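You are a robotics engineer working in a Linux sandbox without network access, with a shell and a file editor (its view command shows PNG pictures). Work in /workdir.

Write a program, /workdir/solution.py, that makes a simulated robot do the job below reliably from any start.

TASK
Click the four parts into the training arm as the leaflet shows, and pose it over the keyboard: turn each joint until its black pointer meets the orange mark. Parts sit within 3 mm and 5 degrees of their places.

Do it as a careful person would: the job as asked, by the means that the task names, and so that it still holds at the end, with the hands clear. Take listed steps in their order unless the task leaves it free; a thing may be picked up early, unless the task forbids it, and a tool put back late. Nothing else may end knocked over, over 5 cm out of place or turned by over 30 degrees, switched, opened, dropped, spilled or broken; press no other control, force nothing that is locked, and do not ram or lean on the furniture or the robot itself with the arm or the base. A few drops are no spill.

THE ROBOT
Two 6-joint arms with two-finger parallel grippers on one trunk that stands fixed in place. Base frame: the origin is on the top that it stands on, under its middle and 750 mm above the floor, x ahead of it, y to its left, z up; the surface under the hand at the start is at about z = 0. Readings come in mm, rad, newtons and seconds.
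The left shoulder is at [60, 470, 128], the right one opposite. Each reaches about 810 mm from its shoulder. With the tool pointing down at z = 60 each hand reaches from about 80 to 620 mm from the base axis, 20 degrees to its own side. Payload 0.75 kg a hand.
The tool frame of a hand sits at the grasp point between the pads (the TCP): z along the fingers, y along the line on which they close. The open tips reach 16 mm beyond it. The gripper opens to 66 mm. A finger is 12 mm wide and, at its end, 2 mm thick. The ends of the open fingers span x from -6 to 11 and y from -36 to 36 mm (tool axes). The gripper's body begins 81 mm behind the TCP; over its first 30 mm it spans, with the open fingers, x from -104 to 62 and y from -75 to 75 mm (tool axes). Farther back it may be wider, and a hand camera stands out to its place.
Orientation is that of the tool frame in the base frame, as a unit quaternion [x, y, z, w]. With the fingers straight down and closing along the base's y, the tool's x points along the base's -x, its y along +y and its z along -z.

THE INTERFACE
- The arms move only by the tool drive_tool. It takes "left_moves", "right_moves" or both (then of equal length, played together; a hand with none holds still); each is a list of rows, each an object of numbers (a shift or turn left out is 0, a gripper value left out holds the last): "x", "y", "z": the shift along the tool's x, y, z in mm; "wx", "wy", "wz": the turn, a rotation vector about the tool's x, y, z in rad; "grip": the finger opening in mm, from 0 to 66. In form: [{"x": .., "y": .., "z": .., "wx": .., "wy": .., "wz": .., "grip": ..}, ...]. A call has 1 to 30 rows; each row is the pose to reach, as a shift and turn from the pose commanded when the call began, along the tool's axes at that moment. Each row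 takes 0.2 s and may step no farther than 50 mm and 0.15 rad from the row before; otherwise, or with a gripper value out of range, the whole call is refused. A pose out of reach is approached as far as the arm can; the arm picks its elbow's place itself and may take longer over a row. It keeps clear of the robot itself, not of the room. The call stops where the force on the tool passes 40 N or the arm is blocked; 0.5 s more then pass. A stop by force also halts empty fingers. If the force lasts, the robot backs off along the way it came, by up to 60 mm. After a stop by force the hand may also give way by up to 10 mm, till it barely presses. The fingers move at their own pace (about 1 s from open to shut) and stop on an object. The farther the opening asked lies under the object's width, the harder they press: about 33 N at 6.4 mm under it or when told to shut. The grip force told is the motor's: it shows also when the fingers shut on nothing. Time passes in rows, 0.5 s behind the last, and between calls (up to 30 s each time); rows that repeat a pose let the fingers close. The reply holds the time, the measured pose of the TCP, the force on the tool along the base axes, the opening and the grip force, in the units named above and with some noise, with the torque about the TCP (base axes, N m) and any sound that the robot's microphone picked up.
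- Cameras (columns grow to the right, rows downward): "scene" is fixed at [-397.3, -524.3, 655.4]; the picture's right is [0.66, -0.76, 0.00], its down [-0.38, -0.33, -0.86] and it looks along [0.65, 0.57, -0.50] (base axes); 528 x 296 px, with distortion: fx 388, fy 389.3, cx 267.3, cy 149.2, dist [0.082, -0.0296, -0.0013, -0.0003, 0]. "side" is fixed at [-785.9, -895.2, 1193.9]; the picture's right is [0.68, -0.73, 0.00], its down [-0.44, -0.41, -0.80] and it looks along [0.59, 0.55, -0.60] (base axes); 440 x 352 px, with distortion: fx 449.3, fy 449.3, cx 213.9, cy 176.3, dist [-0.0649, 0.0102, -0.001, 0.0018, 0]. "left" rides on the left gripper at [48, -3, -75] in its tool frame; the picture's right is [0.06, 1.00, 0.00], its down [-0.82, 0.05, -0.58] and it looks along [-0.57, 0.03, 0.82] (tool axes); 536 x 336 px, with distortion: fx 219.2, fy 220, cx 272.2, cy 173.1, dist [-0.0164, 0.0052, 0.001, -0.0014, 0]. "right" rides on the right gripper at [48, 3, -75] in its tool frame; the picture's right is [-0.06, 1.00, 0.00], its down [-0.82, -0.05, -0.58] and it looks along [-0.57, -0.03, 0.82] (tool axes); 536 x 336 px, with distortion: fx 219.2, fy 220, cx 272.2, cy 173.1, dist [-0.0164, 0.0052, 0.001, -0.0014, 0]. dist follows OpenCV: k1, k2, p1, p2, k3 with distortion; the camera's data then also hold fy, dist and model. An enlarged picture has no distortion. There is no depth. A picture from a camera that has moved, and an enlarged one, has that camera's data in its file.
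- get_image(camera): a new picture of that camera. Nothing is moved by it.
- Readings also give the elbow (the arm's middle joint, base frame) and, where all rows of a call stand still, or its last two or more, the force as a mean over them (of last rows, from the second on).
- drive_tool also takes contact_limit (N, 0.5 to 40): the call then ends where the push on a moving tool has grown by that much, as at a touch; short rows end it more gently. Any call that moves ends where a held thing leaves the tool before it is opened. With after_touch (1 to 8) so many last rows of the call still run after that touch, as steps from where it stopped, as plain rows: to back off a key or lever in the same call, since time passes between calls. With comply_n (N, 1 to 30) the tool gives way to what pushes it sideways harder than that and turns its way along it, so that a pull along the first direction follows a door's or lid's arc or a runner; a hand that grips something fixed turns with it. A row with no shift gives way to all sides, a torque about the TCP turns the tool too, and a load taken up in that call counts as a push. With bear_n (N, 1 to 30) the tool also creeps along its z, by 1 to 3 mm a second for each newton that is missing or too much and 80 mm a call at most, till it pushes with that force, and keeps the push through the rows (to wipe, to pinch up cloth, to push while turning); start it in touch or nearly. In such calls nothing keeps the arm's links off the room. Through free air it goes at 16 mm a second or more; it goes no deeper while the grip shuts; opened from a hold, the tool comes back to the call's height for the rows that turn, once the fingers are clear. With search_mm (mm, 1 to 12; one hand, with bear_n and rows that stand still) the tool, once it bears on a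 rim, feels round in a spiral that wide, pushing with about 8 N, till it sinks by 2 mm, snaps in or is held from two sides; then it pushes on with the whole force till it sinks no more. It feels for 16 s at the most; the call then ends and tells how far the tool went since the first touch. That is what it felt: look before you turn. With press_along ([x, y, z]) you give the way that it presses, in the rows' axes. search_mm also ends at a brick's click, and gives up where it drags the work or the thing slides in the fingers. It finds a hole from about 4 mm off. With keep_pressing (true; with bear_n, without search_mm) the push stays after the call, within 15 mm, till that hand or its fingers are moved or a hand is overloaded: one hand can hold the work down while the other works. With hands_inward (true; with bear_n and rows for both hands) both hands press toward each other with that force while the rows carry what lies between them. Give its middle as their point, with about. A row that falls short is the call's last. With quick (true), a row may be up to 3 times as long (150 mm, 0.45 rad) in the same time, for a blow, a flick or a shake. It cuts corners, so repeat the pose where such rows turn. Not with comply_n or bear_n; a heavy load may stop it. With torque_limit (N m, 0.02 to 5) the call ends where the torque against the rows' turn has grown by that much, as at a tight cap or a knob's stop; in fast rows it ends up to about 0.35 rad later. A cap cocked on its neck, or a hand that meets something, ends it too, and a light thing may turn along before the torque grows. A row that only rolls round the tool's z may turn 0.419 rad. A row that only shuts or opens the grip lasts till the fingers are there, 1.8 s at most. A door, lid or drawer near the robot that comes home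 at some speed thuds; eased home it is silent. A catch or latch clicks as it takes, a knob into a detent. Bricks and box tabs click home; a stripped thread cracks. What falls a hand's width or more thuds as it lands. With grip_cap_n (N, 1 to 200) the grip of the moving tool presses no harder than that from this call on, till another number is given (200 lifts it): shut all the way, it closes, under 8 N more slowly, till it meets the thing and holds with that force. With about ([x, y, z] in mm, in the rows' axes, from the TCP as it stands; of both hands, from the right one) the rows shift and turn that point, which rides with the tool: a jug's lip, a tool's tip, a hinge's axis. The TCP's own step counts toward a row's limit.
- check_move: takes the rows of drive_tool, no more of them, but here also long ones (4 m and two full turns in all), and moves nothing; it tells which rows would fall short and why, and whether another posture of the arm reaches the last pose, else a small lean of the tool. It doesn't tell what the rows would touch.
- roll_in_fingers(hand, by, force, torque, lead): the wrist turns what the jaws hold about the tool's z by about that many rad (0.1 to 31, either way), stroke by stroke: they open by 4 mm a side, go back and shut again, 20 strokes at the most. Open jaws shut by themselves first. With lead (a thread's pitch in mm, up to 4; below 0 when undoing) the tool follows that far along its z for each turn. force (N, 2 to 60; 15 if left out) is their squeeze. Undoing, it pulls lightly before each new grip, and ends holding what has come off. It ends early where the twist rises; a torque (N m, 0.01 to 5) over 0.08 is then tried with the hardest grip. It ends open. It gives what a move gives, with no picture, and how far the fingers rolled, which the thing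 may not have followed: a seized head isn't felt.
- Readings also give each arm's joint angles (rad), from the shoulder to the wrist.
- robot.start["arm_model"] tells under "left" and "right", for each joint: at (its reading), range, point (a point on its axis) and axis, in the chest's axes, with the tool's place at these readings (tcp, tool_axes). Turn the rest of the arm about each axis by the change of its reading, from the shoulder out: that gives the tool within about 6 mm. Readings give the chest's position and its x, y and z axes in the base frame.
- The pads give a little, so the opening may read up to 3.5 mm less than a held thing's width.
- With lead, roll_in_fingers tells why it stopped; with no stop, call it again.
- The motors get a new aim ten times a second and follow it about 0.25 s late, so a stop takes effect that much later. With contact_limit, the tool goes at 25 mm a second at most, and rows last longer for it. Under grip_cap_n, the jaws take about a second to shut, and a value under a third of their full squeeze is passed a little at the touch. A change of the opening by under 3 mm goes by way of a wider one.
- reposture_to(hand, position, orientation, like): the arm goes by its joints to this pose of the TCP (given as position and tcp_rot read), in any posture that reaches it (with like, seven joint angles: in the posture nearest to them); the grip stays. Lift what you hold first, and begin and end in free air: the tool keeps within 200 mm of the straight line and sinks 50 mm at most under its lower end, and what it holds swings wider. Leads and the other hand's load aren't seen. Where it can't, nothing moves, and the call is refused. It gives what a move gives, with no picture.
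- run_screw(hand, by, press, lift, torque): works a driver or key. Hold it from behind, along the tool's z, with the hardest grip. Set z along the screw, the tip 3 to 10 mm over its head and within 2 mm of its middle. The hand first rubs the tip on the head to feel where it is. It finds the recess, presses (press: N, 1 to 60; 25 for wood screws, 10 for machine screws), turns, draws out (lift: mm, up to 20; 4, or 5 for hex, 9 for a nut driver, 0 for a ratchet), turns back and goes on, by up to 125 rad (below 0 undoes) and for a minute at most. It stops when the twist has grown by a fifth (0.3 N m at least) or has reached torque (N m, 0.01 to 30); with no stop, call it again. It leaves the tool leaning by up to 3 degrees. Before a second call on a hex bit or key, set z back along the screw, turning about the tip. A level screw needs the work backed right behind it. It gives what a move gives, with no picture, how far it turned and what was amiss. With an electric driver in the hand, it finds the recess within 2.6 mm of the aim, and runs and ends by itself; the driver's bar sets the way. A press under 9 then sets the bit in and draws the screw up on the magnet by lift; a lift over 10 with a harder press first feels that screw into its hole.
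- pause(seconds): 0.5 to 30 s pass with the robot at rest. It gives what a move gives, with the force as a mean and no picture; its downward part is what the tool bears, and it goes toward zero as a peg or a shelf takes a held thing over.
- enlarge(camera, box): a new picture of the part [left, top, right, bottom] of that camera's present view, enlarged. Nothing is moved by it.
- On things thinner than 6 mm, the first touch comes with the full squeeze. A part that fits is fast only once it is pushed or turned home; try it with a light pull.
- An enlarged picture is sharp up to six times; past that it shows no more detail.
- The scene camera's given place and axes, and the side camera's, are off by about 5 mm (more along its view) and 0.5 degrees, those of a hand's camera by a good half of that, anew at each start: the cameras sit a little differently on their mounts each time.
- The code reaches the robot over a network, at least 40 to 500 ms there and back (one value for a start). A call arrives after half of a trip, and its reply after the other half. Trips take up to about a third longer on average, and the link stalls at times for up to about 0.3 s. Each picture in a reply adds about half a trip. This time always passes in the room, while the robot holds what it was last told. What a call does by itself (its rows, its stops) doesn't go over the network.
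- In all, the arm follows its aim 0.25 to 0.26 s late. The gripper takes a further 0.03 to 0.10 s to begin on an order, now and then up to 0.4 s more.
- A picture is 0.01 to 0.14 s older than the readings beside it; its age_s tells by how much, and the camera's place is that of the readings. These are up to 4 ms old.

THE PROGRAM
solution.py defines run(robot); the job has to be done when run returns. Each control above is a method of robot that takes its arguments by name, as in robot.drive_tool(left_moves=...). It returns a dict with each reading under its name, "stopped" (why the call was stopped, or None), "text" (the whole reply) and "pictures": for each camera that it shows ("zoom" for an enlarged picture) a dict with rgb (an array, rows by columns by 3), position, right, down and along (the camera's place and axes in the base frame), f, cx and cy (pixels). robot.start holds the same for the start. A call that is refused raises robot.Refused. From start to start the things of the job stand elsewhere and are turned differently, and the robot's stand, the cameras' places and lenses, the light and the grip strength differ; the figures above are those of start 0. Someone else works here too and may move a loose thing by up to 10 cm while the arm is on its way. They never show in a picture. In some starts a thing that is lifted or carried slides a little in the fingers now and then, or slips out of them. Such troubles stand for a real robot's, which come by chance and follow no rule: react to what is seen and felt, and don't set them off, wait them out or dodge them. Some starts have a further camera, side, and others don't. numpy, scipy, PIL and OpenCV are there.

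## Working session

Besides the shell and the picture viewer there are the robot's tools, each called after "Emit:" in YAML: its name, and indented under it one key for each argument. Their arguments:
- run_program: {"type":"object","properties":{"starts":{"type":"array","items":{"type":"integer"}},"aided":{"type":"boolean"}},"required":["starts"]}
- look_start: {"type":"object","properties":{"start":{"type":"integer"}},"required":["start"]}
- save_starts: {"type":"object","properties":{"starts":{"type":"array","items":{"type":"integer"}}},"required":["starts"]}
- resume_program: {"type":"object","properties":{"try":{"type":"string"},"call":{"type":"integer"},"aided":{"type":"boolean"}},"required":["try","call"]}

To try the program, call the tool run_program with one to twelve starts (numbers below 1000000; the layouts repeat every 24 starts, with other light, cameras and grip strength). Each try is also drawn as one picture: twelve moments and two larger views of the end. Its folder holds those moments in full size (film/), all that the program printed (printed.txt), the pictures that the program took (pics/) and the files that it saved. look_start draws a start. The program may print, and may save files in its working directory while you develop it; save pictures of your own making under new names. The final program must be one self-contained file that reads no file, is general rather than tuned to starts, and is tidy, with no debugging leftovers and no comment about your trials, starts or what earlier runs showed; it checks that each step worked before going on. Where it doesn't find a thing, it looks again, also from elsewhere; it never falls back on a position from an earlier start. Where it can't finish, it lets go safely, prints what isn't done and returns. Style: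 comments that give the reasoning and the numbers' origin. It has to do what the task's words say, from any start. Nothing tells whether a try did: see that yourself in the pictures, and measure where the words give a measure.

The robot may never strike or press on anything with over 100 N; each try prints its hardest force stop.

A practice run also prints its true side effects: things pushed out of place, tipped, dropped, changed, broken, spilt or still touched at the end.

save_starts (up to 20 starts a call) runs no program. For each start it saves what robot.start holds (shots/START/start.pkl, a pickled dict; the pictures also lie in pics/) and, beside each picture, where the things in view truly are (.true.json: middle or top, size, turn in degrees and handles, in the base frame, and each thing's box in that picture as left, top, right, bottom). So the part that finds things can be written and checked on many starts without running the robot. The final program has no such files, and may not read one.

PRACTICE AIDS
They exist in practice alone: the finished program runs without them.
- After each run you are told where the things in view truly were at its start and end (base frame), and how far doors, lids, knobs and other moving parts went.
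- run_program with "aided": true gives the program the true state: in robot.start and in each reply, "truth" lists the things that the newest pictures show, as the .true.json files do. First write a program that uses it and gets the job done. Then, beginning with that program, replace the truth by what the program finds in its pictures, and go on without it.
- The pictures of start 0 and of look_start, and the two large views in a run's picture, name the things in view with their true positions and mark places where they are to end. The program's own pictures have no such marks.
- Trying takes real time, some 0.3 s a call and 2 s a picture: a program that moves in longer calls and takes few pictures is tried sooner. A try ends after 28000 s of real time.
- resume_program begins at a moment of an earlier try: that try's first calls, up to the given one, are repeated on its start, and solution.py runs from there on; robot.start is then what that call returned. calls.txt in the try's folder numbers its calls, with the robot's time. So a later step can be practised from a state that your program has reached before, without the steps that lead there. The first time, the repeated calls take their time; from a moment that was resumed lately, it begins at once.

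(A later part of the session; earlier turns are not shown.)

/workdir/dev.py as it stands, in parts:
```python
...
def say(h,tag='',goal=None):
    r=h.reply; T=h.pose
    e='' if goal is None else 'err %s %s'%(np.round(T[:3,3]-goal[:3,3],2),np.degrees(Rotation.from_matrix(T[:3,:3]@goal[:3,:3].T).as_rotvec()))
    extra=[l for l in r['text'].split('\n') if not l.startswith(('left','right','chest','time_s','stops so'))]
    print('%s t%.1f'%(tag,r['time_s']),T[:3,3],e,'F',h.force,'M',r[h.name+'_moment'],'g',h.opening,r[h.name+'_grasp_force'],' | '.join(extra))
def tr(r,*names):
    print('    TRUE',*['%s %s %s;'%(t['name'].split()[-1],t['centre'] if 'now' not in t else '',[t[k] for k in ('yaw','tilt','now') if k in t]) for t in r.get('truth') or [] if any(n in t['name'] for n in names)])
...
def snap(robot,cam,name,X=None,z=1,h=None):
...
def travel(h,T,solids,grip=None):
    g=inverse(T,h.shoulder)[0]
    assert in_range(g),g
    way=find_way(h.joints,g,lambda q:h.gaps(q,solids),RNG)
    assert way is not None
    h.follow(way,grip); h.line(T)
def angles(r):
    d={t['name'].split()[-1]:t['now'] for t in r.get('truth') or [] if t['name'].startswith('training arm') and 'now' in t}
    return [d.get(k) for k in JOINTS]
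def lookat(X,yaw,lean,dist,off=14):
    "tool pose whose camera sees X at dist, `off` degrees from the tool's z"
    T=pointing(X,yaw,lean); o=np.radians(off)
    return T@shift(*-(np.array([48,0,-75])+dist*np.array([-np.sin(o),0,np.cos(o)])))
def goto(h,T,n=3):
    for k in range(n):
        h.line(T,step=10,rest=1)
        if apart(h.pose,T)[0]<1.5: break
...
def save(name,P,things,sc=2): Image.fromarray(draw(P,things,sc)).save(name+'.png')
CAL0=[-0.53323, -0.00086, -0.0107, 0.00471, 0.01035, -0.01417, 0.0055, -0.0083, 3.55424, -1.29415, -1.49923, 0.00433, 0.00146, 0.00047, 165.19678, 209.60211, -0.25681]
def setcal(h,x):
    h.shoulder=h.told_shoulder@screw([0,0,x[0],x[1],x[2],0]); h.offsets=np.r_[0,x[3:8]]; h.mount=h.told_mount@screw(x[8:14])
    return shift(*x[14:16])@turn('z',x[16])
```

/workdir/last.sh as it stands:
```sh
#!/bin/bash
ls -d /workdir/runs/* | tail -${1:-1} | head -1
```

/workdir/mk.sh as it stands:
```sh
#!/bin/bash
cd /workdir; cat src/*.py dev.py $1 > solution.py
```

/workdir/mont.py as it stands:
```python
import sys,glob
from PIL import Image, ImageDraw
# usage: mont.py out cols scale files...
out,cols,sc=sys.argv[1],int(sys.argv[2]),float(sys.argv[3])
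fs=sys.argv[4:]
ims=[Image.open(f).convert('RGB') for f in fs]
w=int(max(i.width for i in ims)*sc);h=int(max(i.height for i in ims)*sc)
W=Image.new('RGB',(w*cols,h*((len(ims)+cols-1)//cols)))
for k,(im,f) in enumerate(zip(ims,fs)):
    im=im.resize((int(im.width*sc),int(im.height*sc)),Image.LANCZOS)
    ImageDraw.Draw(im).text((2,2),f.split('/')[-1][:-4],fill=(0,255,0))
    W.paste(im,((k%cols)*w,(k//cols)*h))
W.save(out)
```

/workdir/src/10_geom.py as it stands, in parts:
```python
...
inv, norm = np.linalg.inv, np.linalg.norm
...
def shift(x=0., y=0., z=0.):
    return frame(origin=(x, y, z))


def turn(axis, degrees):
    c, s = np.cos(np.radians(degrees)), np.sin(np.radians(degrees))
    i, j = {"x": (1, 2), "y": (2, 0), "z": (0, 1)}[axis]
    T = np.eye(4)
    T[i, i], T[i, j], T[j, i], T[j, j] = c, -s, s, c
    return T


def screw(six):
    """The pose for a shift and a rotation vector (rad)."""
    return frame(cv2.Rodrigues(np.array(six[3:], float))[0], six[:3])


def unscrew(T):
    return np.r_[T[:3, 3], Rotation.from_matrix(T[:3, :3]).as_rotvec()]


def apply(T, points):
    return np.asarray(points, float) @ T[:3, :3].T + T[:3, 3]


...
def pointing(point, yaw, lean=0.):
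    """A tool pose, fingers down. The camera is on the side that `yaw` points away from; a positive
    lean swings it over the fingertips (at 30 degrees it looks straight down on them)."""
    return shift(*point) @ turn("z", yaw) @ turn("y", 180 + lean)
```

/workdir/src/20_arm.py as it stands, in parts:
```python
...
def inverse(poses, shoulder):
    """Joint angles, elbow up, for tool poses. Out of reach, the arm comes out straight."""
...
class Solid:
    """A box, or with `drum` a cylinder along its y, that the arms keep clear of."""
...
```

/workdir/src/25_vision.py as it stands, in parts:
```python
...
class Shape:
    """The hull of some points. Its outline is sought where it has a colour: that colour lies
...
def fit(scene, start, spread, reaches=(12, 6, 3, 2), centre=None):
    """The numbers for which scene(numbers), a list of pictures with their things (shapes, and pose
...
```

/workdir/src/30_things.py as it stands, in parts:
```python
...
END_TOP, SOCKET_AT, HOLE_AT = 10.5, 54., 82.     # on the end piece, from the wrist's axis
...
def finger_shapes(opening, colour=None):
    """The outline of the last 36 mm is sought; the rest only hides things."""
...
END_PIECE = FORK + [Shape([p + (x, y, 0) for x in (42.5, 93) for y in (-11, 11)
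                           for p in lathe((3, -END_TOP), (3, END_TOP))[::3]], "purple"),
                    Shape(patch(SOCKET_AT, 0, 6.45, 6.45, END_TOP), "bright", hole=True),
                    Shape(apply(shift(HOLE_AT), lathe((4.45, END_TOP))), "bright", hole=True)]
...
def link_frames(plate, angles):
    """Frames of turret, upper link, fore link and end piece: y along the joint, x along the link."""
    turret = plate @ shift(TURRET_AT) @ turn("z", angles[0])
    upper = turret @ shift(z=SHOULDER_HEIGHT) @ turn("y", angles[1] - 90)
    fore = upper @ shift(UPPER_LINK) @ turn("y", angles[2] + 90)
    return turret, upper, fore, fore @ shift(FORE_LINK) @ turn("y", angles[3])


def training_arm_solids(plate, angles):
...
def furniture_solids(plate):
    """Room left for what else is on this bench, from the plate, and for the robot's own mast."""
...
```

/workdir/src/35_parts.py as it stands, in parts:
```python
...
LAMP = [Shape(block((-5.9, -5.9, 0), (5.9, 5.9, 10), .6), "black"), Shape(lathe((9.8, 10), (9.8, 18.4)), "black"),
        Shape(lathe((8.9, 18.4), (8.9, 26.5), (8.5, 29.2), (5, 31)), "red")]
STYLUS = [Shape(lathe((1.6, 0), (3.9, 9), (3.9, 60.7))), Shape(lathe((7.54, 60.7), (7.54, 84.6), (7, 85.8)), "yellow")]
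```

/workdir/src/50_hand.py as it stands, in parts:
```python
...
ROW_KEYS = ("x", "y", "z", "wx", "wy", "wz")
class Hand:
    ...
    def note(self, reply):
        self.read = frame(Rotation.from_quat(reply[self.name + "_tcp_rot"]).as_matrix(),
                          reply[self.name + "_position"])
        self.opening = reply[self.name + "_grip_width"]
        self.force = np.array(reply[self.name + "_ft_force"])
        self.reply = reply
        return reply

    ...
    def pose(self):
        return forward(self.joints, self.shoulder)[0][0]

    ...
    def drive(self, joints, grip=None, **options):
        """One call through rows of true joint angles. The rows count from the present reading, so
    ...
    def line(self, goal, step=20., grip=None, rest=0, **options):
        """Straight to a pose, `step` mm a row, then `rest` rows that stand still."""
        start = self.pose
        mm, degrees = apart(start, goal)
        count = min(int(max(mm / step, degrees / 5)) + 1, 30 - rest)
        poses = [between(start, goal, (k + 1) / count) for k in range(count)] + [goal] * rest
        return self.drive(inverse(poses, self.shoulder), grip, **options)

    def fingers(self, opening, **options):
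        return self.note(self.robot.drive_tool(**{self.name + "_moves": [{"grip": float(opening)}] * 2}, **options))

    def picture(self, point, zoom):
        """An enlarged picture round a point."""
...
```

View /workdir/v/a.png

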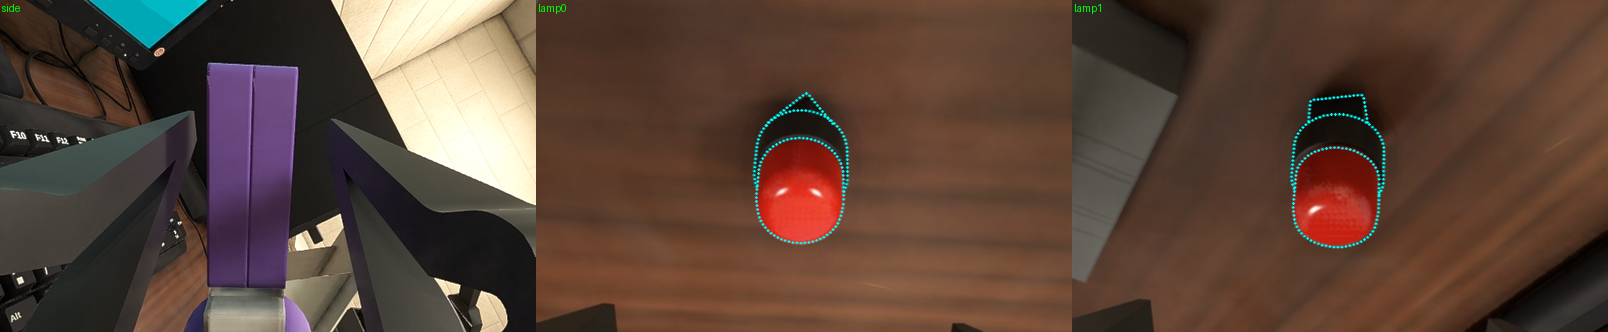

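```bash
cd /workdir && cat >> dev.py <<'E'
def true(robot):
    t=angles(robot.get_image(camera='scene')); s=angles(robot.get_image(camera='side'))
    return [u if u is not None else v for u,v in zip(t,s)]
def rel(h,moves,**o):
    return h.note(h.robot.drive_tool(**{h.name+'_moves':[dict(zip(ROW_KEYS,map(float,unscrew(M)))) for M in moves]},**o))
def aim(h,point,goal,tol=.25,verbose=True):
    "tilt about the wrist until tool point is over goal"
    log=[]
    for k in range(16):
        T=h.pose; e=goal-apply(T,point); e[2]=0; log.append(e[:2])
        if norm(e)<tol: break
        arm=np.add(point,[0,0,200.]); d=T[:3,:3].T@e; d*=min(.7,max(.35,1.5)/norm(d)) if norm(d)>.5 else .35/norm(d)
        rel(h,[shift(z=-200)@screw(np.r_[0,0,0,np.cross(arm,d)/(arm@arm)])@shift(z=200)])
    if verbose: print('aim',len(log),np.round(np.array(log).T,2).tolist() if len(log)>9 else np.round(log[-1],2))
def wrist_first(robot):
    L=Hand(robot,'left'); W=setcal(L,CAL0)
    base=W@shift(-170,-210)
    other=furniture_solids(W)+[Solid('rack',base@shift(207,50),(-125,-35,0),(125,35,20)),Solid('sty',base@shift(307,53),(-8,-8,0),(8,8,106))]
    a=np.array([15,59.6,-44.9,-45.])
    grip=lambda a:link_frames(W,a)[3]@shift(68)@turn('z',22)@turn('x',90)
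    travel(L,grip(a)@shift(z=-50),training_arm_solids(W,a)+other,grip=42)
    goto(L,grip(a)); L.fingers(0); off=inv(grip(a))@L.pose
    b=np.array([15,60,-45,-14.])
    L.drive(inverse([grip(a+(b-a)*min(k+1,6)/6)@off for k in range(7)],L.shoulder))
    goto(L,grip(b)@off); say(L,'turned',grip(b)@off)
    L.fingers(42); L.line(L.pose@shift(z=-60)); say(L,'away %s'%true(robot))
    a=np.array([15,60,-45,-15.])
    return L,W,base,a,training_arm_solids(W,a)+other
E
cat > e15.py <<'E'
def run(robot):
    L,W,base,a,sol=wrist_first(robot)
    P=base@shift(366,90)@turn('z',40)
    pics=[]
    for yaw,lean in ((0,-20),(-60,-30)):
        T=lookat(apply(P,[0,0,15]),yaw,lean,170); travel(L,T,sol,grip=45); pics.append(L.picture(apply(P,[0,0,15]),3.5))
    def scene(x): return [(p,[(LAMP,inv(p.camera)@shift(*x[:3])@P@turn('z',x[3]))]) for p in pics]
    x,sh=fit(scene,np.zeros(4),[5,5,1,10],(16,8,4,2,2)); print('lamp',x,sh)
    P=shift(*x[:3])@P@turn('z',x[3])
    g=pointing((0,0,12.5),0,0)@shift(-2.5,0,-16)
    travel(L,shift(z=50)@P@g,sol,grip=36); goto(L,shift(z=8)@P@g); aim(L,apply(inv(g),[0,0,0]),P[:3,3],.4)
    L.line(shift(z=P[2,3]-(L.pose@inv(g))[2,3])@L.pose,step=2,rest=1); say(L,'down',P@g)
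    L.fingers(0); say(L,'shut',P@g); held=inv(L.pose)@P
    L.line(shift(z=60)@L.pose,step=10)
    def inhand(p,held,sp):
        fg=finger_shapes(p.opening)
        def scene(x): return [(p,[(LAMP,inv(L.mount)@held@shift(z=15)@screw(x)@shift(z=-15)),(fg,inv(L.mount))])]
        x,sh=fit(scene,np.zeros(6),sp,(16,8,4,2,2)); print('held',np.round(x[:3],2),np.degrees(x[3:]),'%.2f'%sh)
        return held@shift(z=15)@screw(x)@shift(z=-15),scene(x)
    p=L.picture(apply(L.pose@held,[0,0,15]),3.5)
    held,sc=inhand(p,held,[1,2,.3,.02,.02,.02]); save('h0',*sc[0],1); print('held',held[:3,3])
    L.load=np.array([np.r_[apply(held,[0,0,10]),12]])
    seat=lambda E:E@shift(SOCKET_AT,0,END_TOP-10)@turn('z',180)
    E=link_frames(W,a)[3]; pics=[]
    def endfit(pics,E,sp):
        fg=finger_shapes(L.opening)
        def scene(x): return [(p,[(END_PIECE,inv(p.camera)@E@shift(60)@screw(x)@shift(-60)),(fg,inv(L.mount)),([Shape(s.points) for s in LAMP],inv(L.mount)@held)]) for p in pics]
        x,sh=fit(scene,np.zeros(6),sp,(24,16,8,4,2,2)); print('end',np.round(x[:3],2),np.degrees(x[3:]),'%.2f'%sh)
        return E@shift(60)@screw(x)@shift(-60),scene(x)
    for T in (shift(45,12,60)@seat(E)@inv(held),shift(z=40)@seat(E)@inv(held)):
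        travel(L,T,sol); pics.append(L.picture(apply(E,[66,0,10]),2.2))
    E,sc=endfit(pics,E,[3,3,3,.005,.03,.01])
    for k,s in enumerate(sc): save('e%d'%k,*s,1)
    S=seat(E)
    goto(L,shift(z=22)@S@inv(held)); L.line(shift(z=14-(L.pose@held)[2,3]+S[2,3])@L.pose,step=1,rest=1)
    aim(L,held[:3,3],S[:3,3])
    for k in range(9):
        p=L.picture(apply(E,[66,0,10]),2.2); E2,sc=endfit([p],E,[.3,1,3,.005,.01,.01]); save('d%d'%k,*sc[0],1)
        r=unscrew(inv(S)@L.pose@held); r2=unscrew(inv(seat(E2))@L.pose@held)
        say(L,'step %d rel %s %s seen %s'%(k,np.round(r[:3],2),np.degrees(r[3:]),np.round(r2[:3],2)))
        L.line(shift(z=-2)@L.pose,step=.5,rest=1)
    print(true(robot)); L.fingers(36); L.line(shift(z=50)@L.pose); say(L,'away %s'%true(robot))
    tr(snap(robot,'scene','z',apply(E,[54,0,10]),6),'lamp')
    print('\n'*3000)
E
./mk.sh e15.py
```

```text
(no output)
```

Emit:
resume_program:
  try: "016_start0"
  call: 100
  aided: true

```text
start 0: the program ran to its end; ended at 264 s after 94 calls; force stops 0; side effects: none; picture: runs/029_start0/film.png
truly, at the start (base frame, mm): battery pack middle [152.0, -51.0, 18.0], turned -7.0 degrees; radio receiver middle [282.0, 144.0, 25.0], turned 177.0 degrees; signal lamp middle [366.0, 90.0, 16.0], turned 40.0 degrees; stylus middle [307.0, 53.0, 63.0], turned 2.0 degrees; usb stick middle [372.0, -192.0, 154.0], turned -177.0 degrees; training arm elbow middle [192.0, 274.0, 166.0], turned to 45.0 degrees (shut -75.0, open 45.0); training arm wrist middle [192.0, 348.0, 145.0], turned to -45.0 degrees (shut -75.0, open 75.0); training arm shoulder middle [192.0, 210.0, 196.0], turned to 0.0 degrees (shut -30.0, open 75.0); left mouse button middle [322.0, -44.0, 23.0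], slid to -0.0 (shut 0.0, open 1.0); scroll wheel middle [325.0, -59.0, 22.0], turned to -0.0 degrees (shut 0.0, open 360.0); right mouse button middle [318.0, -73.0, 23.0], slid to -0.0 (shut 0.0, open 1.0); disc tray middle [451.0, -214.0, 262.0], slid to 0.0 (shut 0.0, open 130.0); mouse middle [295.0, -55.0, 18.0], turned -98.0 degrees; keypad point key middle [469.0, 21.0, 20.0], slid to -0.0 (shut 0.0, open 4.0); keypad enter key middle [479.0, 2.0, 21.0], slid to -0.0 (shut 0.0, open 4.0); keypad zero key middle [468.0, 49.0, 20.0], slid to -0.0 (shut 0.0, open 4.0)
truly, at the end (base frame, mm): battery pack middle [152.0, -51.0, 18.0], turned -7.0 degrees; radio receiver middle [282.0, 144.0, 25.0], turned 177.0 degrees; signal lamp middle [466.0, 284.0, 145.0], turned -167.0 degrees; stylus middle [307.0, 53.0, 63.0], turned 2.0 degrees; training arm wrist middle [464.0, 283.0, 128.0], turned to -14.8 degrees (shut -75.0, open 75.0); training arm elbow middle [385.0, 262.0, 138.0], turned to -44.6 degrees (shut -75.0, open 45.0); space key middle [462.0, 290.0, 20.0], slid to -0.0 (shut 0.0, open 4.0); letter h key middle [501.0, 283.0, 23.0], slid to -0.0 (shut 0.0, open 4.0); letter v key middle [481.0, 311.0, 22.0], slid to -0.0 (shut 0.0, open 4.0); letter g key middle [500.0, 302.0, 23.0], slid to -0.0 (shut 0.0, open 4.0); letter y key middle [520.0, 289.0, 24.0], slid to -0.0 (shut 0.0, open 4.0); letter f key middle [500.0, 321.0, 23.0], slid to -0.0 (shut 0.0, open 4.0); letter u key middle [520.0, 270.0, 24.0], slid to -0.0 (shut 0.0, open 4.0); letter k key middle [502.0, 245.0, 23.0], slid to -0.0 (shut 0.0, open 4.0); letter c key middle [481.0, 331.0, 22.0], slid to -0.0 (shut 0.0, open 4.0); letter t key middle [519.0, 308.0, 24.0], slid to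 -0.0 (shut 0.0, open 4.0)
truly, parts that move: training arm elbow turns from -75 (shut) to 45 (open) degrees: 45 at the start, -44.9 to 45 on the way, -44.6 at the end; training arm wrist turns from -75 (shut) to 75 (open) degrees: -45 at the start, -45.3 to -14.6 on the way, -14.8 at the end; training arm shoulder turns from -30 (shut) to 75 (open) degrees: 0 at the start, 0 to 60.1 on the way, 60.1 at the end; left mouse button slides from 0 (shut) to 1 (open) mm: -0 at the start, -0 to -0 on the way, -0 at the end; scroll wheel turns from 0 (shut) to 360 (open) degrees: -0 at the start, -0 to -0 on the way, -0 at the end; right mouse button slides from 0 (shut) to 1 (open) mm: -0 at the start, -0 to -0 on the way, -0 at the end; disc tray slides from 0 (shut) to 130 (open) mm: 0 at the start, 0 to 0 on the way, 0 at the end; keypad point key slides from 0 (shut) to 4 (open) mm: -0 at the start, -0 to -0 on the way, -0 at the end
```

```bash
cd /workdir && d=$(./last.sh); grep . $d/printed.txt; python3 mont.py v/a.png 3 1 $d/{h0,e0,e1,d0,d3,d6,d8,z}.png
```

```text
turned t149.5 [474.6 284.4 131.3] err [ 0.3  0.3 -1.4] [0.2 0.1 0.2] F [3.7 1.  0.8] M [-0.23, -0.32, -0.02] g 19.7 33.0 
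away [None, None, -44.8, -14.6] t152.5 [440.5 331.  134.6]  F [ 2.9  0.  -2.7] M [-0.01, 0.06, 0.07] g 42.5 0.1 
lamp [-0.3 -0.9 -0.4  1. ] 0.51566863
aim 13 [[2.54, 2.01, 0.8, 0.2, 0.1, -0.7, -0.92, -1.29, 0.69, 0.59, 0.59, -0.95, 0.13], [-0.66, -0.05, -1.12, -0.74, -0.64, 0.15, 0.5, 0.93, 0.36, 0.26, 0.26, -0.55, -0.06]]
down t196.2 [363.7  87.6  32.9] err [ 1.5 -1.9  4.8] [-0.5 -0.5 -0.4] F [0.  0.4 0.9] M [0.04, -0.01, -0.01] g 36.5 0.0 
shut t197.7 [364.   87.2  33. ] err [ 1.8 -2.3  4.9] [-0.5 -0.5 -0.4] F [0.2 0.2 5.4] M [0.02, 0.02, -0.01] g 17.1 32.8 
held [ 1.4 -3.6  0. ] [-0.5 -0.4 -0.2] 0.86
held [ 0.8 -0.4 33.4]
end [-0.6  0.3 -1.6] [-0.   0.4 -0. ] 0.93
aim 11 [[0.36, 1.04, -0.65, -0.74, 1.55, -0.48, -0.48, 0.18, 0.18, 0.18, 0.08], [1.21, 0.85, -0.15, -0.32, -1.29, -0.31, -0.24, 0.43, 0.33, 0.23, 0.13]]
end [-0.6  0.2 -0.5] [ 0.  -0.1  0.1] 0.93
step 0 rel [ 0.2  0.1 14.8] [ 0.3  0.4 -0.1] seen [-0.4  0.3 15.4] t232.8 [458.7 280.8 181.2]  F [ 0.6 -1.   1.1] M [-0.01, 0.04, 0.03] g 16.0 33.3 
end [-0.2  0.  -0.4] [-0.  -0.2  0.1] 0.96
step 1 rel [ 0.2 -0.2 12.5] [ 0.3  0.4 -0.1] seen [-0.1 -0.2 13. ] t235.8 [458.6 281.1 178.9]  F [-0.2  0.1  0.3] M [-0.03, 0.0, 0.01] g 16.0 33.2 
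end [-0.3 -0.2 -0.2] [ 0.  -0.1  0.1] 0.93
step 2 rel [-0.5  0.5 11.9] [ 0.5  0.5 -0.1] seen [-0.8  0.3 12.2] t238.4 [459.4 280.6 178.3]  F [ 1.4 -0.7  0.3] M [0.01, 0.04, 0.02] g 16.0 32.9 
end [-0.6 -0.3 -0.5] [ 0.  -0.   0.1] 0.93
step 3 rel [0.  0.2 9.8] [ 0.3  0.4 -0.1] seen [-0.6 -0.1 10.3] t241.2 [458.9 280.8 176.1]  F [0.3 0.4 1.4] M [0.0, 0.04, 0.0] g 16.0 33.0 
end [-0.3  0.1 -1.7] [-0.   0.2  0. ] 0.96
step 4 rel [-0.  -0.3  7.2] [ 0.3  0.4 -0.1] seen [-0.3 -0.2  8.9] t244.3 [458.8 281.3 173.6]  F [ 1.2 -1.1  1.8] M [0.04, 0.01, -0.02] g 16.0 32.9 
end [-0.4  0.1 -2.1] [ 0.   0.2 -0.1] 0.95
step 5 rel [-0.  -0.3  6.8] [ 0.3  0.4 -0.2] seen [-0.4 -0.2  8.9] t247.2 [458.8 281.3 173.2]  F [-0.7 -0.7  1.4] M [0.01, 0.01, 0.02] g 16.0 32.8 
end [-0.2 -0.4 -4.2] [ 0.   0.5 -0.1] 0.95
step 6 rel [-0.4  0.2  5. ] [ 0.5  0.5 -0.2] seen [-0.5 -0.1  9.1] t250.0 [459.2 280.9 171.3]  F [ 0.6 -0.7  1.8] M [0.01, 0.11, 0.07] g 16.0 32.9 
end [-0.1 -0.2 -5.3] [ 0.   0.8 -0.1] 0.93
step 7 rel [-0.3 -0.   3. ] [ 0.5  0.5 -0.2] seen [-0.3 -0.2  8.1] t253.0 [459.  281.1 169.3]  F [-0.7 -1.2  1.1] M [0.0, 0.05, 0.03] g 16.0 33.4 
end [-0.1 -0.1 -5.2] [ 0.   0.7 -0.1] 0.96
step 8 rel [-0.4  0.   2. ] [ 0.5  0.5 -0.2] seen [-0.4 -0.1  7.2] t255.9 [459.1 281.1 168.4]  F [-0.5 -0.3  0.2] M [0.04, 0.06, 0.0] g 16.0 32.8 
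[None, None, -44.6, -14.7]
away [None, None, -44.6, -14.8] t262.5 [458.7 281.9 212.5]  F [-3.   0.8 -1. ] M [-0.02, 0.0, 0.01] g 36.1 0.1 
    TRUE lamp [466.0, 284.0, 145.0] [-167.0, 2];
```

View /workdir/v/a.png

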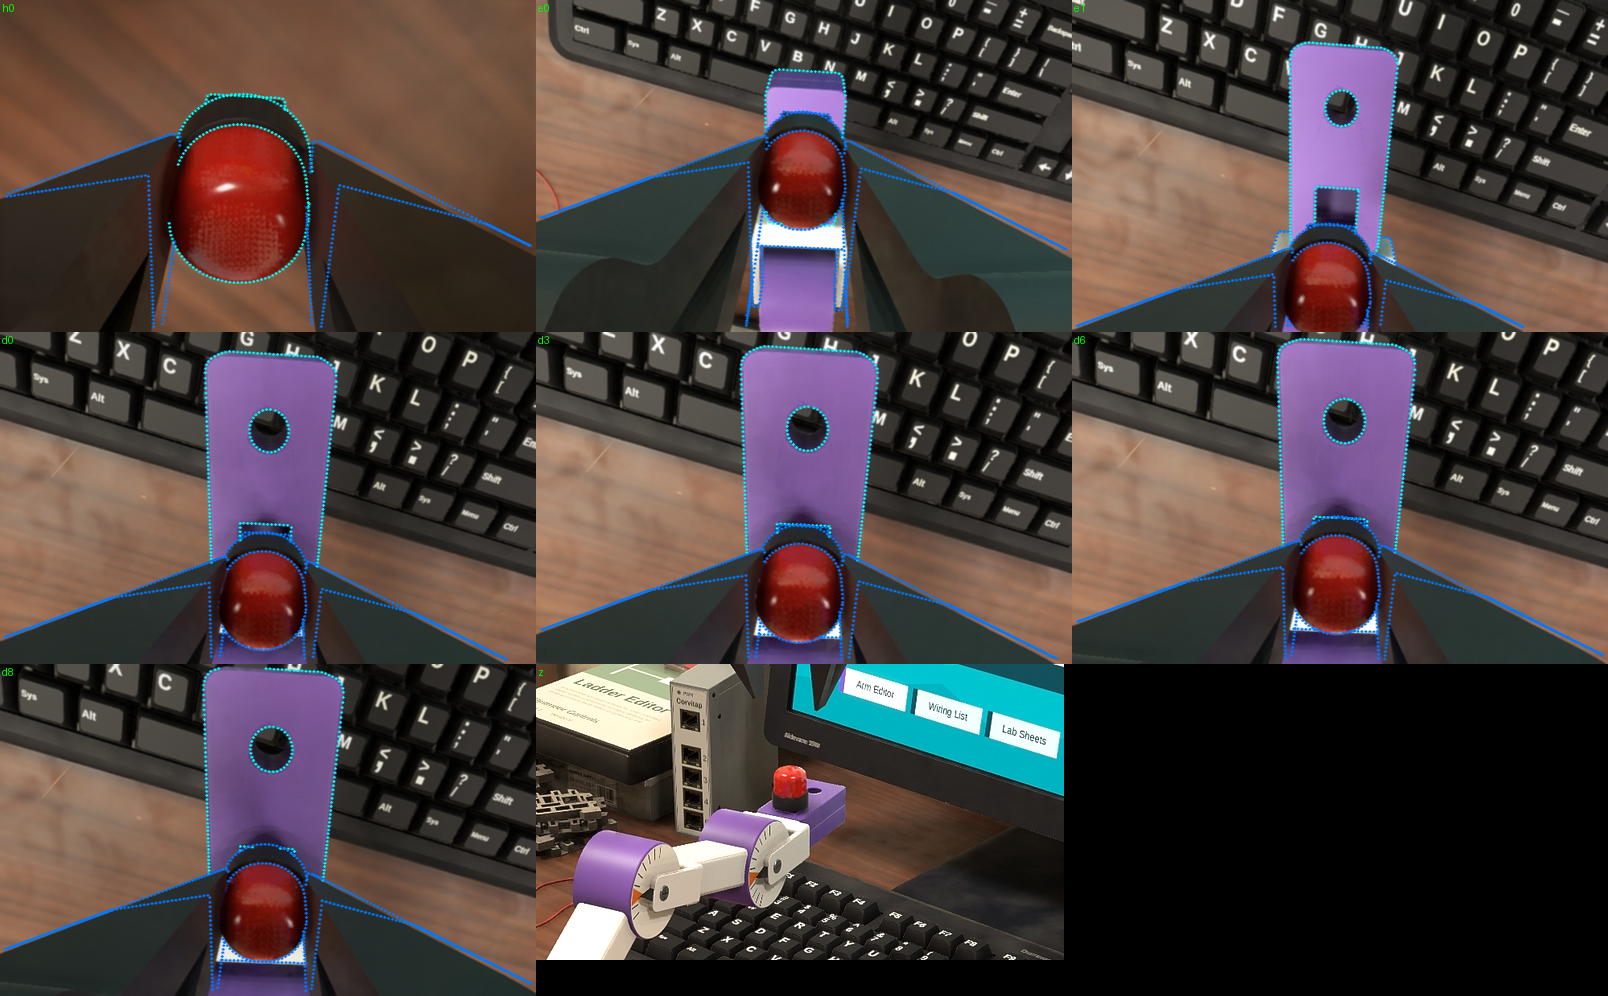

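```bash
cd /workdir && cat >> dev.py <<'E'
_note=Hand.note
def _n(self,r):
    for l in r.get('text','').split('\n'):
        if 'heard' in l or r.get('stopped') and 'stop' in l and 'so far' not in l: print('   ** t%.1f'%r['time_s'],l)
    return _note(self,r)
Hand.note=_n
def sink(h,point,z,step=1.5):
    for k in range(12):
        left=apply(h.pose,point)[2]-z
        if left<.4: break
        h.line(shift(z=-left)@h.pose,step=step,rest=1)
E
cat > e16.py <<'E'
def run(robot):
    L,W,base,a,sol=wrist_first(robot)
    E=link_frames(W,a)[3]
    def inhand(shapes,p,held,sp,z):
        fg=finger_shapes(p.opening)
        def scene(x): return [(p,[(shapes,inv(L.mount)@held@shift(z=z)@screw(x)@shift(z=-z)),(fg,inv(L.mount))])]
        x,sh=fit(scene,np.zeros(6),sp,(16,8,4,2,2)); print('held',np.round(x[:3],2),np.degrees(x[3:]),'%.2f'%sh)
        return held@shift(z=z)@screw(x)@shift(z=-z),scene(x)
    def endfit(pics,E,sp,more):
        fg=finger_shapes(L.opening)
        def scene(x):
            F=E@shift(60)@screw(x)@shift(-60)
            return [(p,[(END_PIECE,inv(p.camera)@F),(fg,inv(L.mount))]+more(p,F)) for p in pics]
        x,sh=fit(scene,np.zeros(6),sp,(24,16,8,4,2,2)); print('   end',np.round(x[:3],2),np.degrees(x[3:]),'%.2f'%sh)
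        return E@shift(60)@screw(x)@shift(-60),scene(x)
    lampseat=lambda E:E@shift(SOCKET_AT,0,END_TOP-10)@turn('z',180)
    for name,shapes,P,zc,zg,seat,entry in (('l',LAMP,base@shift(366,90)@turn('z',40),15,12,lampseat,10),('s',STYLUS,base@shift(307,53,20)@turn('z',100),72,64,lambda E:E@shift(HOLE_AT,0,END_TOP-60.7)@turn('z',180),60.7)):
        pics=[]
        for yaw,lean in ((0,-20),(-60,-30)):
            T=lookat(apply(P,[0,0,zc]),yaw,lean,170); travel(L,T,sol,grip=45); pics.append(L.picture(apply(P,[0,0,zc]),3.5))
        def scene(x): return [(p,[(shapes,inv(p.camera)@shift(*x[:3])@P@turn('z',x[3]))]) for p in pics]
        x,sh=fit(scene,np.zeros(4),[5,5,1,10],(16,8,4,2,2)); print(name,x,sh)
        P=shift(*x[:3])@P@turn('z',x[3])
        g=pointing((0,0,zg),0,0)@shift(-2.5,0,-16); foot=inv(g)[:3,3]
        travel(L,shift(z=50)@P@g,sol,grip=36); goto(L,shift(z=20)@P@g); sink(L,foot,P[2,3]+4); aim(L,foot,P[:3,3],.4); sink(L,foot,P[2,3]); say(L,'down',P@g)
        L.fingers(0); say(L,'shut',P@g); held=inv(L.pose)@P
        L.line(shift(z=80)@L.pose,step=5)
        p=L.picture(apply(L.pose@held,[0,0,zc]),3.5)
        held,sc=inhand(shapes,p,held,[1,2,.3,.02,.02,.02],zc); save(name+'h',*sc[0],1); print('held',held[:3,3])
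        L.load=np.array([np.r_[apply(held,[0,0,z]),10] for z in range(10,zc,15)])
        plain=lambda S:[Shape(s.points) for s in S]
        more=lambda p,F:[(plain(shapes),inv(L.mount)@held)]+([(plain(LAMP),inv(p.camera)@lampseat(F))] if name=='s' else [])
        pics=[]; up=shift(z=entry)
        for T in (shift(-30,-8,40)@up@seat(E)@inv(held),shift(z=30)@up@seat(E)@inv(held)):
            travel(L,T,sol); pics.append(L.picture(apply(E,[66,0,10]),2.5))
        E,sc=endfit(pics,E,[3,3,3,.005,.03,.01],more); save(name+'e',*sc[0],1)
        S=seat(E)
        goto(L,shift(z=14)@up@S@inv(held)); sink(L,held[:3,3],S[2,3]+entry+3)
        aim(L,held[:3,3],S[:3,3])
        for k,z in enumerate((-1,-3,-5) if name=='l' else (2,-3,-8,-14,-20,-30,-40,-50,-58)):
            sink(L,held[:3,3],S[2,3]+entry+z,1)
            p=L.picture(apply(E,[66,0,10]),2.5); E2,sc=endfit([p],E,[.3,1,3,.005,.01,.01],more); save(name+'d%d'%k,*sc[0],1)
            r=unscrew(inv(S)@L.pose@held); r2=unscrew(inv(seat(E2))@L.pose@held)
            say(L,'step %d rel %s %s seen %s'%(k,np.round(r[:3],2),np.degrees(r[3:]),np.round(r2[:3],2)))
        L.fingers(26); L.load=L.load[:0]; L.line(shift(z=45)@L.pose); 
        def both(tag):
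            p=L.picture(apply(E,[66,0,20]),3); fg=finger_shapes(L.opening)
            def scene(x):
                F=E@shift(60)@screw(x[:6])@shift(-60); C=inv(p.camera)
                return [(p,[(END_PIECE,C@F),(shapes,C@seat(F)@shift(*x[6:])),(fg,inv(L.mount))]+more(p,F)[1:])]
            x,sh=fit(scene,np.zeros(9),[.3,1,3,.005,.01,.01,.2,.2,4],(24,16,8,4,2,2)); print(tag,'end',x[:3],'part',x[6:],'%.2f'%sh); save(name+tag,*scene(x)[0],1)
        both('a')
        top=apply(S,[0,0,31 if name=='l' else 85.8]); g=pointing(top,195,0)@shift(-2.5,0,-16)
        L.fingers(0); goto(L,shift(z=16)@g)
        for z in (3,1,0,-1,-2,-3,-4,-5,-6):
            sink(L,[2.5,0,16],top[2]+z,1); say(L,'press %d'%z,g)
        L.line(shift(z=35)@L.pose); L.fingers(40); both('b')
        r=snap(robot,'scene',name+'z',apply(E,[54,0,10]),6); tr(r,'lamp','stylus','wrist')
        E,sc=endfit([L.picture(apply(E,[66,0,10]),2.5)],E,[.3,1,3,.005,.01,.01],lambda p,F:[(plain(LAMP),inv(p.camera)@lampseat(F))])
        sol=sol+[Solid('lamp',lampseat(E),(-10,-10,0),(10,10,31))]
    print('\n'*3000)
E
./mk.sh e16.py
```

```text
(no output)
```

Emit:
resume_program:
  try: "016_start0"
  call: 100
  aided: true

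```text
start 0: the program ran to its end; ended at 467 s after 226 calls; force stops 0; side effects: none; picture: runs/030_start0/film.png
truly, at the start (base frame, mm): battery pack middle [152.0, -51.0, 18.0], turned -7.0 degrees; radio receiver middle [282.0, 144.0, 25.0], turned 177.0 degrees; signal lamp middle [366.0, 90.0, 16.0], turned 40.0 degrees; stylus middle [307.0, 53.0, 63.0], turned 2.0 degrees; usb stick middle [372.0, -192.0, 154.0], turned -177.0 degrees; training arm elbow middle [192.0, 274.0, 166.0], turned to 45.0 degrees (shut -75.0, open 45.0); training arm wrist middle [192.0, 348.0, 145.0], turned to -45.0 degrees (shut -75.0, open 75.0); training arm shoulder middle [192.0, 210.0, 196.0], turned to 0.0 degrees (shut -30.0, open 75.0); left mouse button middle [322.0, -44.0, 23.0], slid to -0.0 (shut 0.0, open 1.0); scroll wheel middle [325.0, -59.0, 22.0], turned to -0.0 degrees (shut 0.0, open 360.0); right mouse button middle [318.0, -73.0, 23.0], slid to -0.0 (shut 0.0, open 1.0); disc tray middle [451.0, -214.0, 262.0], slid to 0.0 (shut 0.0, open 130.0); mouse middle [295.0, -55.0, 18.0], turned -98.0 degrees; keypad point key middle [469.0, 21.0, 20.0], slid to -0.0 (shut 0.0, open 4.0); keypad enter key middle [479.0, 2.0, 21.0], slid to -0.0 (shut 0.0, open 4.0); keypad zero key middle [468.0, 49.0, 20.0], slid to -0.0 (shut 0.0, open 4.0)
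truly, at the end (base frame, mm): battery pack middle [152.0, -51.0, 18.0], turned -7.0 degrees; radio receiver middle [282.0, 144.0, 25.0], turned 177.0 degrees; signal lamp middle [460.0, 283.0, 140.0], turned -165.0 degrees; stylus middle [492.0, 290.0, 111.0], turned 93.0 degrees; training arm wrist middle [465.0, 283.0, 120.0], turned to -14.6 degrees (shut -75.0, open 75.0); training arm elbow middle [386.0, 262.0, 132.0], turned to -44.2 degrees (shut -75.0, open 45.0); letter h key middle [501.0, 283.0, 23.0], slid to -0.0 (shut 0.0, open 4.0); letter g key middle [500.0, 302.0, 23.0], slid to -0.0 (shut 0.0, open 4.0); letter b key middle [481.0, 292.0, 22.0], slid to -0.0 (shut 0.0, open 4.0); letter j key middle [501.0, 264.0, 23.0], slid to -0.0 (shut 0.0, open 4.0); letter v key middle [481.0, 311.0, 22.0], slid to -0.0 (shut 0.0, open 4.0); letter u key middle [520.0, 270.0, 24.0], slid to -0.0 (shut 0.0, open 4.0); letter f key middle [500.0, 321.0, 23.0], slid to -0.0 (shut 0.0, open 4.0); space key middle [462.0, 290.0, 20.0], slid to -0.0 (shut 0.0, open 4.0); letter m key middle [482.0, 254.0, 22.0], slid to -0.0 (shut 0.0, open 4.0); letter c key middle [481.0, 331.0, 22.0], slid to -0.0 (shut 0.0, open 4.0)
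truly, parts that move: training arm elbow turns from -75 (shut) to 45 (open) degrees: 45 at the start, -44.8 to 45 on the way, -44.2 at the end; training arm wrist turns from -75 (shut) to 75 (open) degrees: -45 at the start, -45.1 to -14.6 on the way, -14.6 at the end; training arm shoulder turns from -30 (shut) to 75 (open) degrees: 0 at the start, 0 to 61.2 on the way, 61.2 at the end; left mouse button slides from 0 (shut) to 1 (open) mm: -0 at the start, -0 to -0 on the way, -0 at the end; scroll wheel turns from 0 (shut) to 360 (open) degrees: -0 at the start, -0 to -0 on the way, -0 at the end; right mouse button slides from 0 (shut) to 1 (open) mm: -0 at the start, -0 to -0 on the way, -0 at the end; disc tray slides from 0 (shut) to 130 (open) mm: 0 at the start, 0 to 0 on the way, 0 at the end; keypad point key slides from 0 (shut) to 4 (open) mm: -0 at the start, -0 to -0 on the way, -0 at the end
```

```bash
cd /workdir && d=$(./last.sh); grep . $d/printed.txt | cut -c1-190; python3 mont.py v/a.png 4 .75 $d/{le,la,lb,lz,sh,se,sd0,sd2,sd8,sa,sb,sz}.png
```

```text
   ** t145.9 heard: click, click
turned t149.5 [474.9 286.3 130.6] err [ 0.2  1.6 -1.6] [0.2 0.3 0.4] F [4.  0.8 0.8] M [0.11, -0.22, 0.17] g 19.7 33.0 
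away [None, None, -44.7, -14.6] t152.3 [440.  329.1 136.2]  F [ 2.1 -0.9 -2.5] M [0.02, 0.08, 0.12] g 42.5 0.1 
l [-0.7  0.1  1.4  0.9] 0.5330256
aim 16 [[1.03, 1.29, 0.4, -0.4, -0.62, -0.5, 0.22, 0.79, 1.62, 1.75, -1.65, -1.27, 0.5, 1.46, 0.1, -0.22], [0.94, -1.22, -0.84, 0.24, 0.49, 0.33, -0.44, -1.17, -0.6, -0.02, 1.15, 0.73, -1.47
down t199.8 [362.5  90.7  27.7] err [ 0.7  0.3 -1.7] [ 0.4 -0.4 -0.3] F [ 0.5  0.2 -0.7] M [-0.05, 0.01, -0.03] g 36.4 0.1 
shut t201.3 [362.   91.4  27.8] err [ 0.2  1.  -1.6] [ 0.5 -0.2 -0.3] F [-1.   1.9 -0.3] M [-0.03, -0.01, 0.0] g 18.1 33.4 
held [ 0.8  0.3 -0.7] [ 0.3 -0.9 -0.5] 0.80
held [ 2.4 -0.4 27.1]
   end [-0.8  1.5 -2.7] [-0.   1.3  0. ] 0.96
aim 16 [[0.1, 0.15, 0.15, -0.41, -0.41, -0.31, 0.1, 0.2, 0.34, 0.34, 0.3, 0.44, 0.39, 0.29, 0.29, 0.19], [-0.45, -0.46, -0.46, -0.28, -0.28, -0.38, -0.38, -0.38, -0.32, -0.22, -0.29, -0.12, 
   end [-0.2 -0.1 -0.4] [ 0.  -0.3 -0. ] 0.94
step 0 rel [0.2 0.1 9.3] [ 0.2 -0.2 -0.2] seen [-0.  -0.   9.7] t245.5 [457.5 281.8 168.4]  F [-3.3  1.1 -1.8] M [0.01, -0.05, 0.04] g 18.1 32.5 
   end [ 0.2 -1.2 -3.7] [ 0.   0.1 -0.1] 0.96
step 1 rel [-2.5  3.2  6.6] [ 1.   0.5 -0. ] seen [-2.3  2.  10.2] t251.3 [460.5 279.7 165.6]  F [ 2.1 -0.6  2.1] M [0.01, 0.04, 0.03] g 18.1 32.9 
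   end [ 0.4 -1.2 -5.5] [ 0.   0.4 -0.1] 0.95
step 2 rel [-2.4  3.   4.8] [ 1.   0.5 -0. ] seen [-1.9  1.8 10.3] t253.9 [460.3 279.9 163.8]  F [ 2.7 -0.5  2.6] M [-0.06, 0.04, -0.02] g 18.1 32.8 
a end [ 0.4 -1.3 -6.7] part [ 0.1 -0.1  7.7] 0.66
press 3 t268.2 [457.5 281.9 181.5] err [ 0.  -0.2  2.5] [-0.2 -0.6  0.5] F [ 3.2 -1.5  1.2] M [0.01, 0.02, -0.02] g 0.0 25.7 
press 1 t269.7 [457.5 282.  180.2] err [ 0.  -0.1  1.3] [-0.3 -0.6  0.5] F [ 3.7 -1.   0.7] M [-0.02, 0.06, -0.01] g 0.0 24.7 
press 0 t272.3 [457.8 281.7 179.2] err [ 0.3 -0.4  0.2] [-0.4 -0.7  0.5] F [ 2.1 -1.1  1. ] M [0.01, 0.02, -0.06] g 0.0 25.5 
press -1 t274.9 [457.7 281.8 177.3] err [ 0.2 -0.3 -1.6] [-0.4 -0.7  0.4] F [ 3.4 -0.6  0.7] M [0.03, 0.05, 0.01] g 0.0 25.1 
press -2 t274.9 [457.7 281.8 177.3] err [ 0.2 -0.3 -1.6] [-0.4 -0.7  0.4] F [ 3.4 -0.6  0.7] M [0.03, 0.05, 0.01] g 0.0 25.1 
press -3 t276.4 [457.1 281.8 175.4] err [-0.4 -0.4 -3.5] [-0.3 -0.7  0.4] F [ 2.9 -0.9  0.6] M [0.01, 0.04, -0.02] g 0.0 25.0 
press -4 t279.9 [457.3 281.9 174. ] err [-0.2 -0.3 -4.9] [-0.4 -0.8  0.4] F [ 2.6 -1.2  1.3] M [0.0, 0.01, -0.02] g 0.0 25.2 
press -5 t279.9 [457.3 281.9 174. ] err [-0.2 -0.3 -4.9] [-0.4 -0.8  0.4] F [ 2.6 -1.2  1.3] M [0.0, 0.01, -0.02] g 0.0 25.2 
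press -6 t284.0 [457.6 281.6 173. ] err [ 0.1 -0.6 -6. ] [-0.5 -0.9  0.4] F [ 2.4 -1.   1. ] M [-0.04, 0.03, -0.01] g 0.0 24.7 
b end [ 0.5 -1.5 -6.4] part [ 0.  -0.1  9.4] 0.63
    TRUE lamp [459.0, 283.0, 146.0] [-165.0, 34]; stylus [307.0, 53.0, 63.0] [2.0, 0]; wrist  [-14.8];
   end [ 0.5 -1.3 -6.7] [0.  0.2 0.1] 0.93
s [-0.5 -0.8 -0.5  3.1] 0.7525071
aim 16 [[0.22, 0.31, 0.63, 0.73, 1.05, 0.66, 0.66, -1.15, -0.83, -0.73, 2.04, 1.09, -0.96, -1.09, 1.48, 0.89], [0.77, 0.67, 0.05, -0.05, -0.39, -0.71, -0.71, 0.68, 0.16, 0.06, -2.14, -2.26, 
down t338.1 [299.6  55.   98.6] err [-0.8  1.3 -0.9] [ 0.2 -0.2 -0.4] F [-1.3  3.4 -0.2] M [-0.02, 0.02, 0.01] g 35.7 0.0 
shut t339.7 [300.9  52.6  98.7] err [ 0.5 -1.1 -0.8] [-0.6 -0.6 -0.4] F [-0.5 -0.5  1.6] M [0.08, 0.03, 0.0] g 13.6 33.2 
held [ 1.5 -0.7  0.1] [-0.2  0.  -0. ] 0.80
held [-1.1 -0.1 79.1]
   end [0.3 0.3 0.6] [-0.  -0.1 -0.1] 0.92
aim 14 [[-0.87, -0.77, 0.35, 0.44, 0.64, 0.06, 0.16, 0.16, 0.31, -0.81, -0.69, -0.58, -0.26, -0.06], [-0.89, -0.89, 0.04, 0.3, 0.2, 0.44, 0.35, 0.25, 0.12, -2.5, -1.26, -1.26, -0.03, -0.13]]
   end [-0.2 -0.4  0.3] [0.  0.3 0. ] 0.98
step 0 rel [ 1.4  0.4 63. ] [0.5 0.1 0.3] seen [ 1.3 -0.  62.8] t388.4 [487.8 289.  216.5]  F [ 3.7 -2.4  1.3] M [0.03, 0.06, -0.03] g 13.6 33.0 
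   end [-0.2 -0.4 -0.4] [0.  0.3 0. ] 0.97
step 1 rel [ 1.5  0.3 57.4] [0.5 0.1 0.3] seen [ 1.3 -0.1 57.9] t391.9 [487.6 289.  210.9]  F [ 4.3 -0.9  1. ] M [0.0, 0.0, -0.03] g 13.6 32.9 
   end [-0.3 -0.6 -0.4] [0.  0.3 0. ] 0.96
step 2 rel [ 1.1  0.8 52.4] [0.5 0.1 0.3] seen [ 0.8  0.1 52.9] t395.5 [488.  288.7 205.9]  F [ 3.5 -2.1  0.2] M [0.02, 0.01, -0.02] g 13.6 33.9 
   end [-0.3 -0.5  0.2] [ 0.   0.3 -0. ] 0.96
step 3 rel [ 1.1  0.6 46.6] [0.5 0.1 0.3] seen [ 0.8  0.1 46.6] t399.1 [487.8 288.8 200.1]  F [ 3.7 -1.5  1.4] M [0.03, -0.03, -0.02] g 13.6 33.0 
   end [-0.4 -0.5  0.2] [ 0.   0.4 -0.1] 0.94
step 4 rel [ 0.8  0.8 40. ] [0.5 0.1 0.2] seen [ 0.3  0.3 39.9] t404.0 [488.1 288.6 193.5]  F [ 4.1 -1.9  0.8] M [0.01, 0.0, 0.03] g 13.6 33.0 
   end [-0.3 -0.3  0.2] [-0.   0.3  0.1] 0.93
step 5 rel [ 0.6  0.5 30.1] [0.5 0.1 0.3] seen [ 0.2  0.3 30. ] t409.8 [487.9 288.9 183.6]  F [ 3.3 -1.6  0.8] M [0.06, 0.03, 0.0] g 13.6 32.9 
   end [-0.4 -0.6  0.4] [ 0.   0.4 -0.1] 0.92
step 6 rel [ 0.8  0.7 20.8] [0.5 0.1 0.3] seen [ 0.2  0.  20.5] t414.2 [487.5 288.6 174.3]  F [ 4.1 -0.8  0.5] M [0.07, 0.03, 0.03] g 13.6 33.0 
   end [-0.4 -0.5  0.9] [ 0.   0.4 -0.1] 0.95
step 7 rel [-0.1  1.1  9.9] [0.8 0.5 0.3] seen [-0.8  0.6  9.2] t423.2 [487.8 288.6 163.4]  F [ 1.6 -1.7  0.5] M [0.03, 0.0, 0.01] g 13.6 32.4 
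   end [-0.2 -0.5  0.7] [ 0.   0.2 -0.2] 0.93
step 8 rel [0.1 1.1 2. ] [0.8 0.5 0.3] seen [-0.3  0.5  1.4] t428.3 [487.4 288.5 155.5]  F [ 2.6 -0.9  1.6] M [0.0, 0.03, 0.01] g 13.6 33.1 
a end [-0.3 -0.5 -0.5] part [ 0.1 -0.3  1.7] 0.96
press 3 t442.0 [485.2 287.9 179.2] err [-0.3 -0.6  3. ] [0.1 0.2 0.2] F [ 4.8 -0.9  0.2] M [-0.03, 0.07, -0.05] g 0.1 25.8 
   ** t444.9 heard: snap
press 1 t444.9 [484.6 288.  177.2] err [-0.9 -0.5  1. ] [0.1 0.  0.1] F [ 5.1 -1.1  1.1] M [-0.02, 0.03, 0.0] g 0.1 25.6 heard: snap
press 0 t447.3 [485.  288.1 176.6] err [-0.6 -0.4  0.4] [ 0.  -0.2  0.1] F [ 4.5 -1.3  1.4] M [-0.02, 0.05, -0.02] g 0.1 25.5 
press -1 t450.0 [484.9 287.8 175.2] err [-0.7 -0.7 -1. ] [ 0.  -0.2  0.1] F [ 3.6 -2.4  1.5] M [0.03, 0.04, -0.02] g 0.1 26.4 
press -2 t451.2 [484.8 287.8 174.2] err [-0.8 -0.8 -2. ] [ 0.  -0.2  0.1] F [ 3.9 -1.6  3.1] M [-0.03, 0.04, -0.02] g 0.1 26.1 
press -3 t458.5 [485.4 287.5 173.2] err [-0.2 -1.1 -2.9] [-0.1 -0.4  0.1] F [ 2.2 -0.7  0.8] M [-0.03, 0.04, -0.02] g 0.1 26.0 
press -4 t460.0 [485.6 287.5 172.1] err [ 0.  -1.1 -4. ] [-0.1 -0.4  0.1] F [ 3.9 -1.2  2.2] M [0.0, 0.02, -0.04] g 0.1 25.5 
press -5 t461.2 [485.  287.8 169.8] err [-0.5 -0.7 -6.3] [-0.1 -0.4  0.1] F [ 5.  -1.2  1.4] M [-0.02, 0.03, -0.03] g 0.1 26.1 
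press -6 t461.2 [485.  287.8 169.8] err [-0.5 -0.7 -6.3] [-0.1 -0.4  0.1] F [ 5.  -1.2  1.4] M [-0.02, 0.03, -0.03] g 0.1 26.1 
b end [ 0.  -0.5 -7.2] part [-0.   0.  -1.5] 0.94
    TRUE lamp [460.0, 283.0, 140.0] [-165.0, 33]; stylus [492.0, 290.0, 111.0] [93.0, 4]; wrist  [-14.6];
   end [-0.5 -0.3 -7.3] [0.  0.3 0. ] 0.80
```

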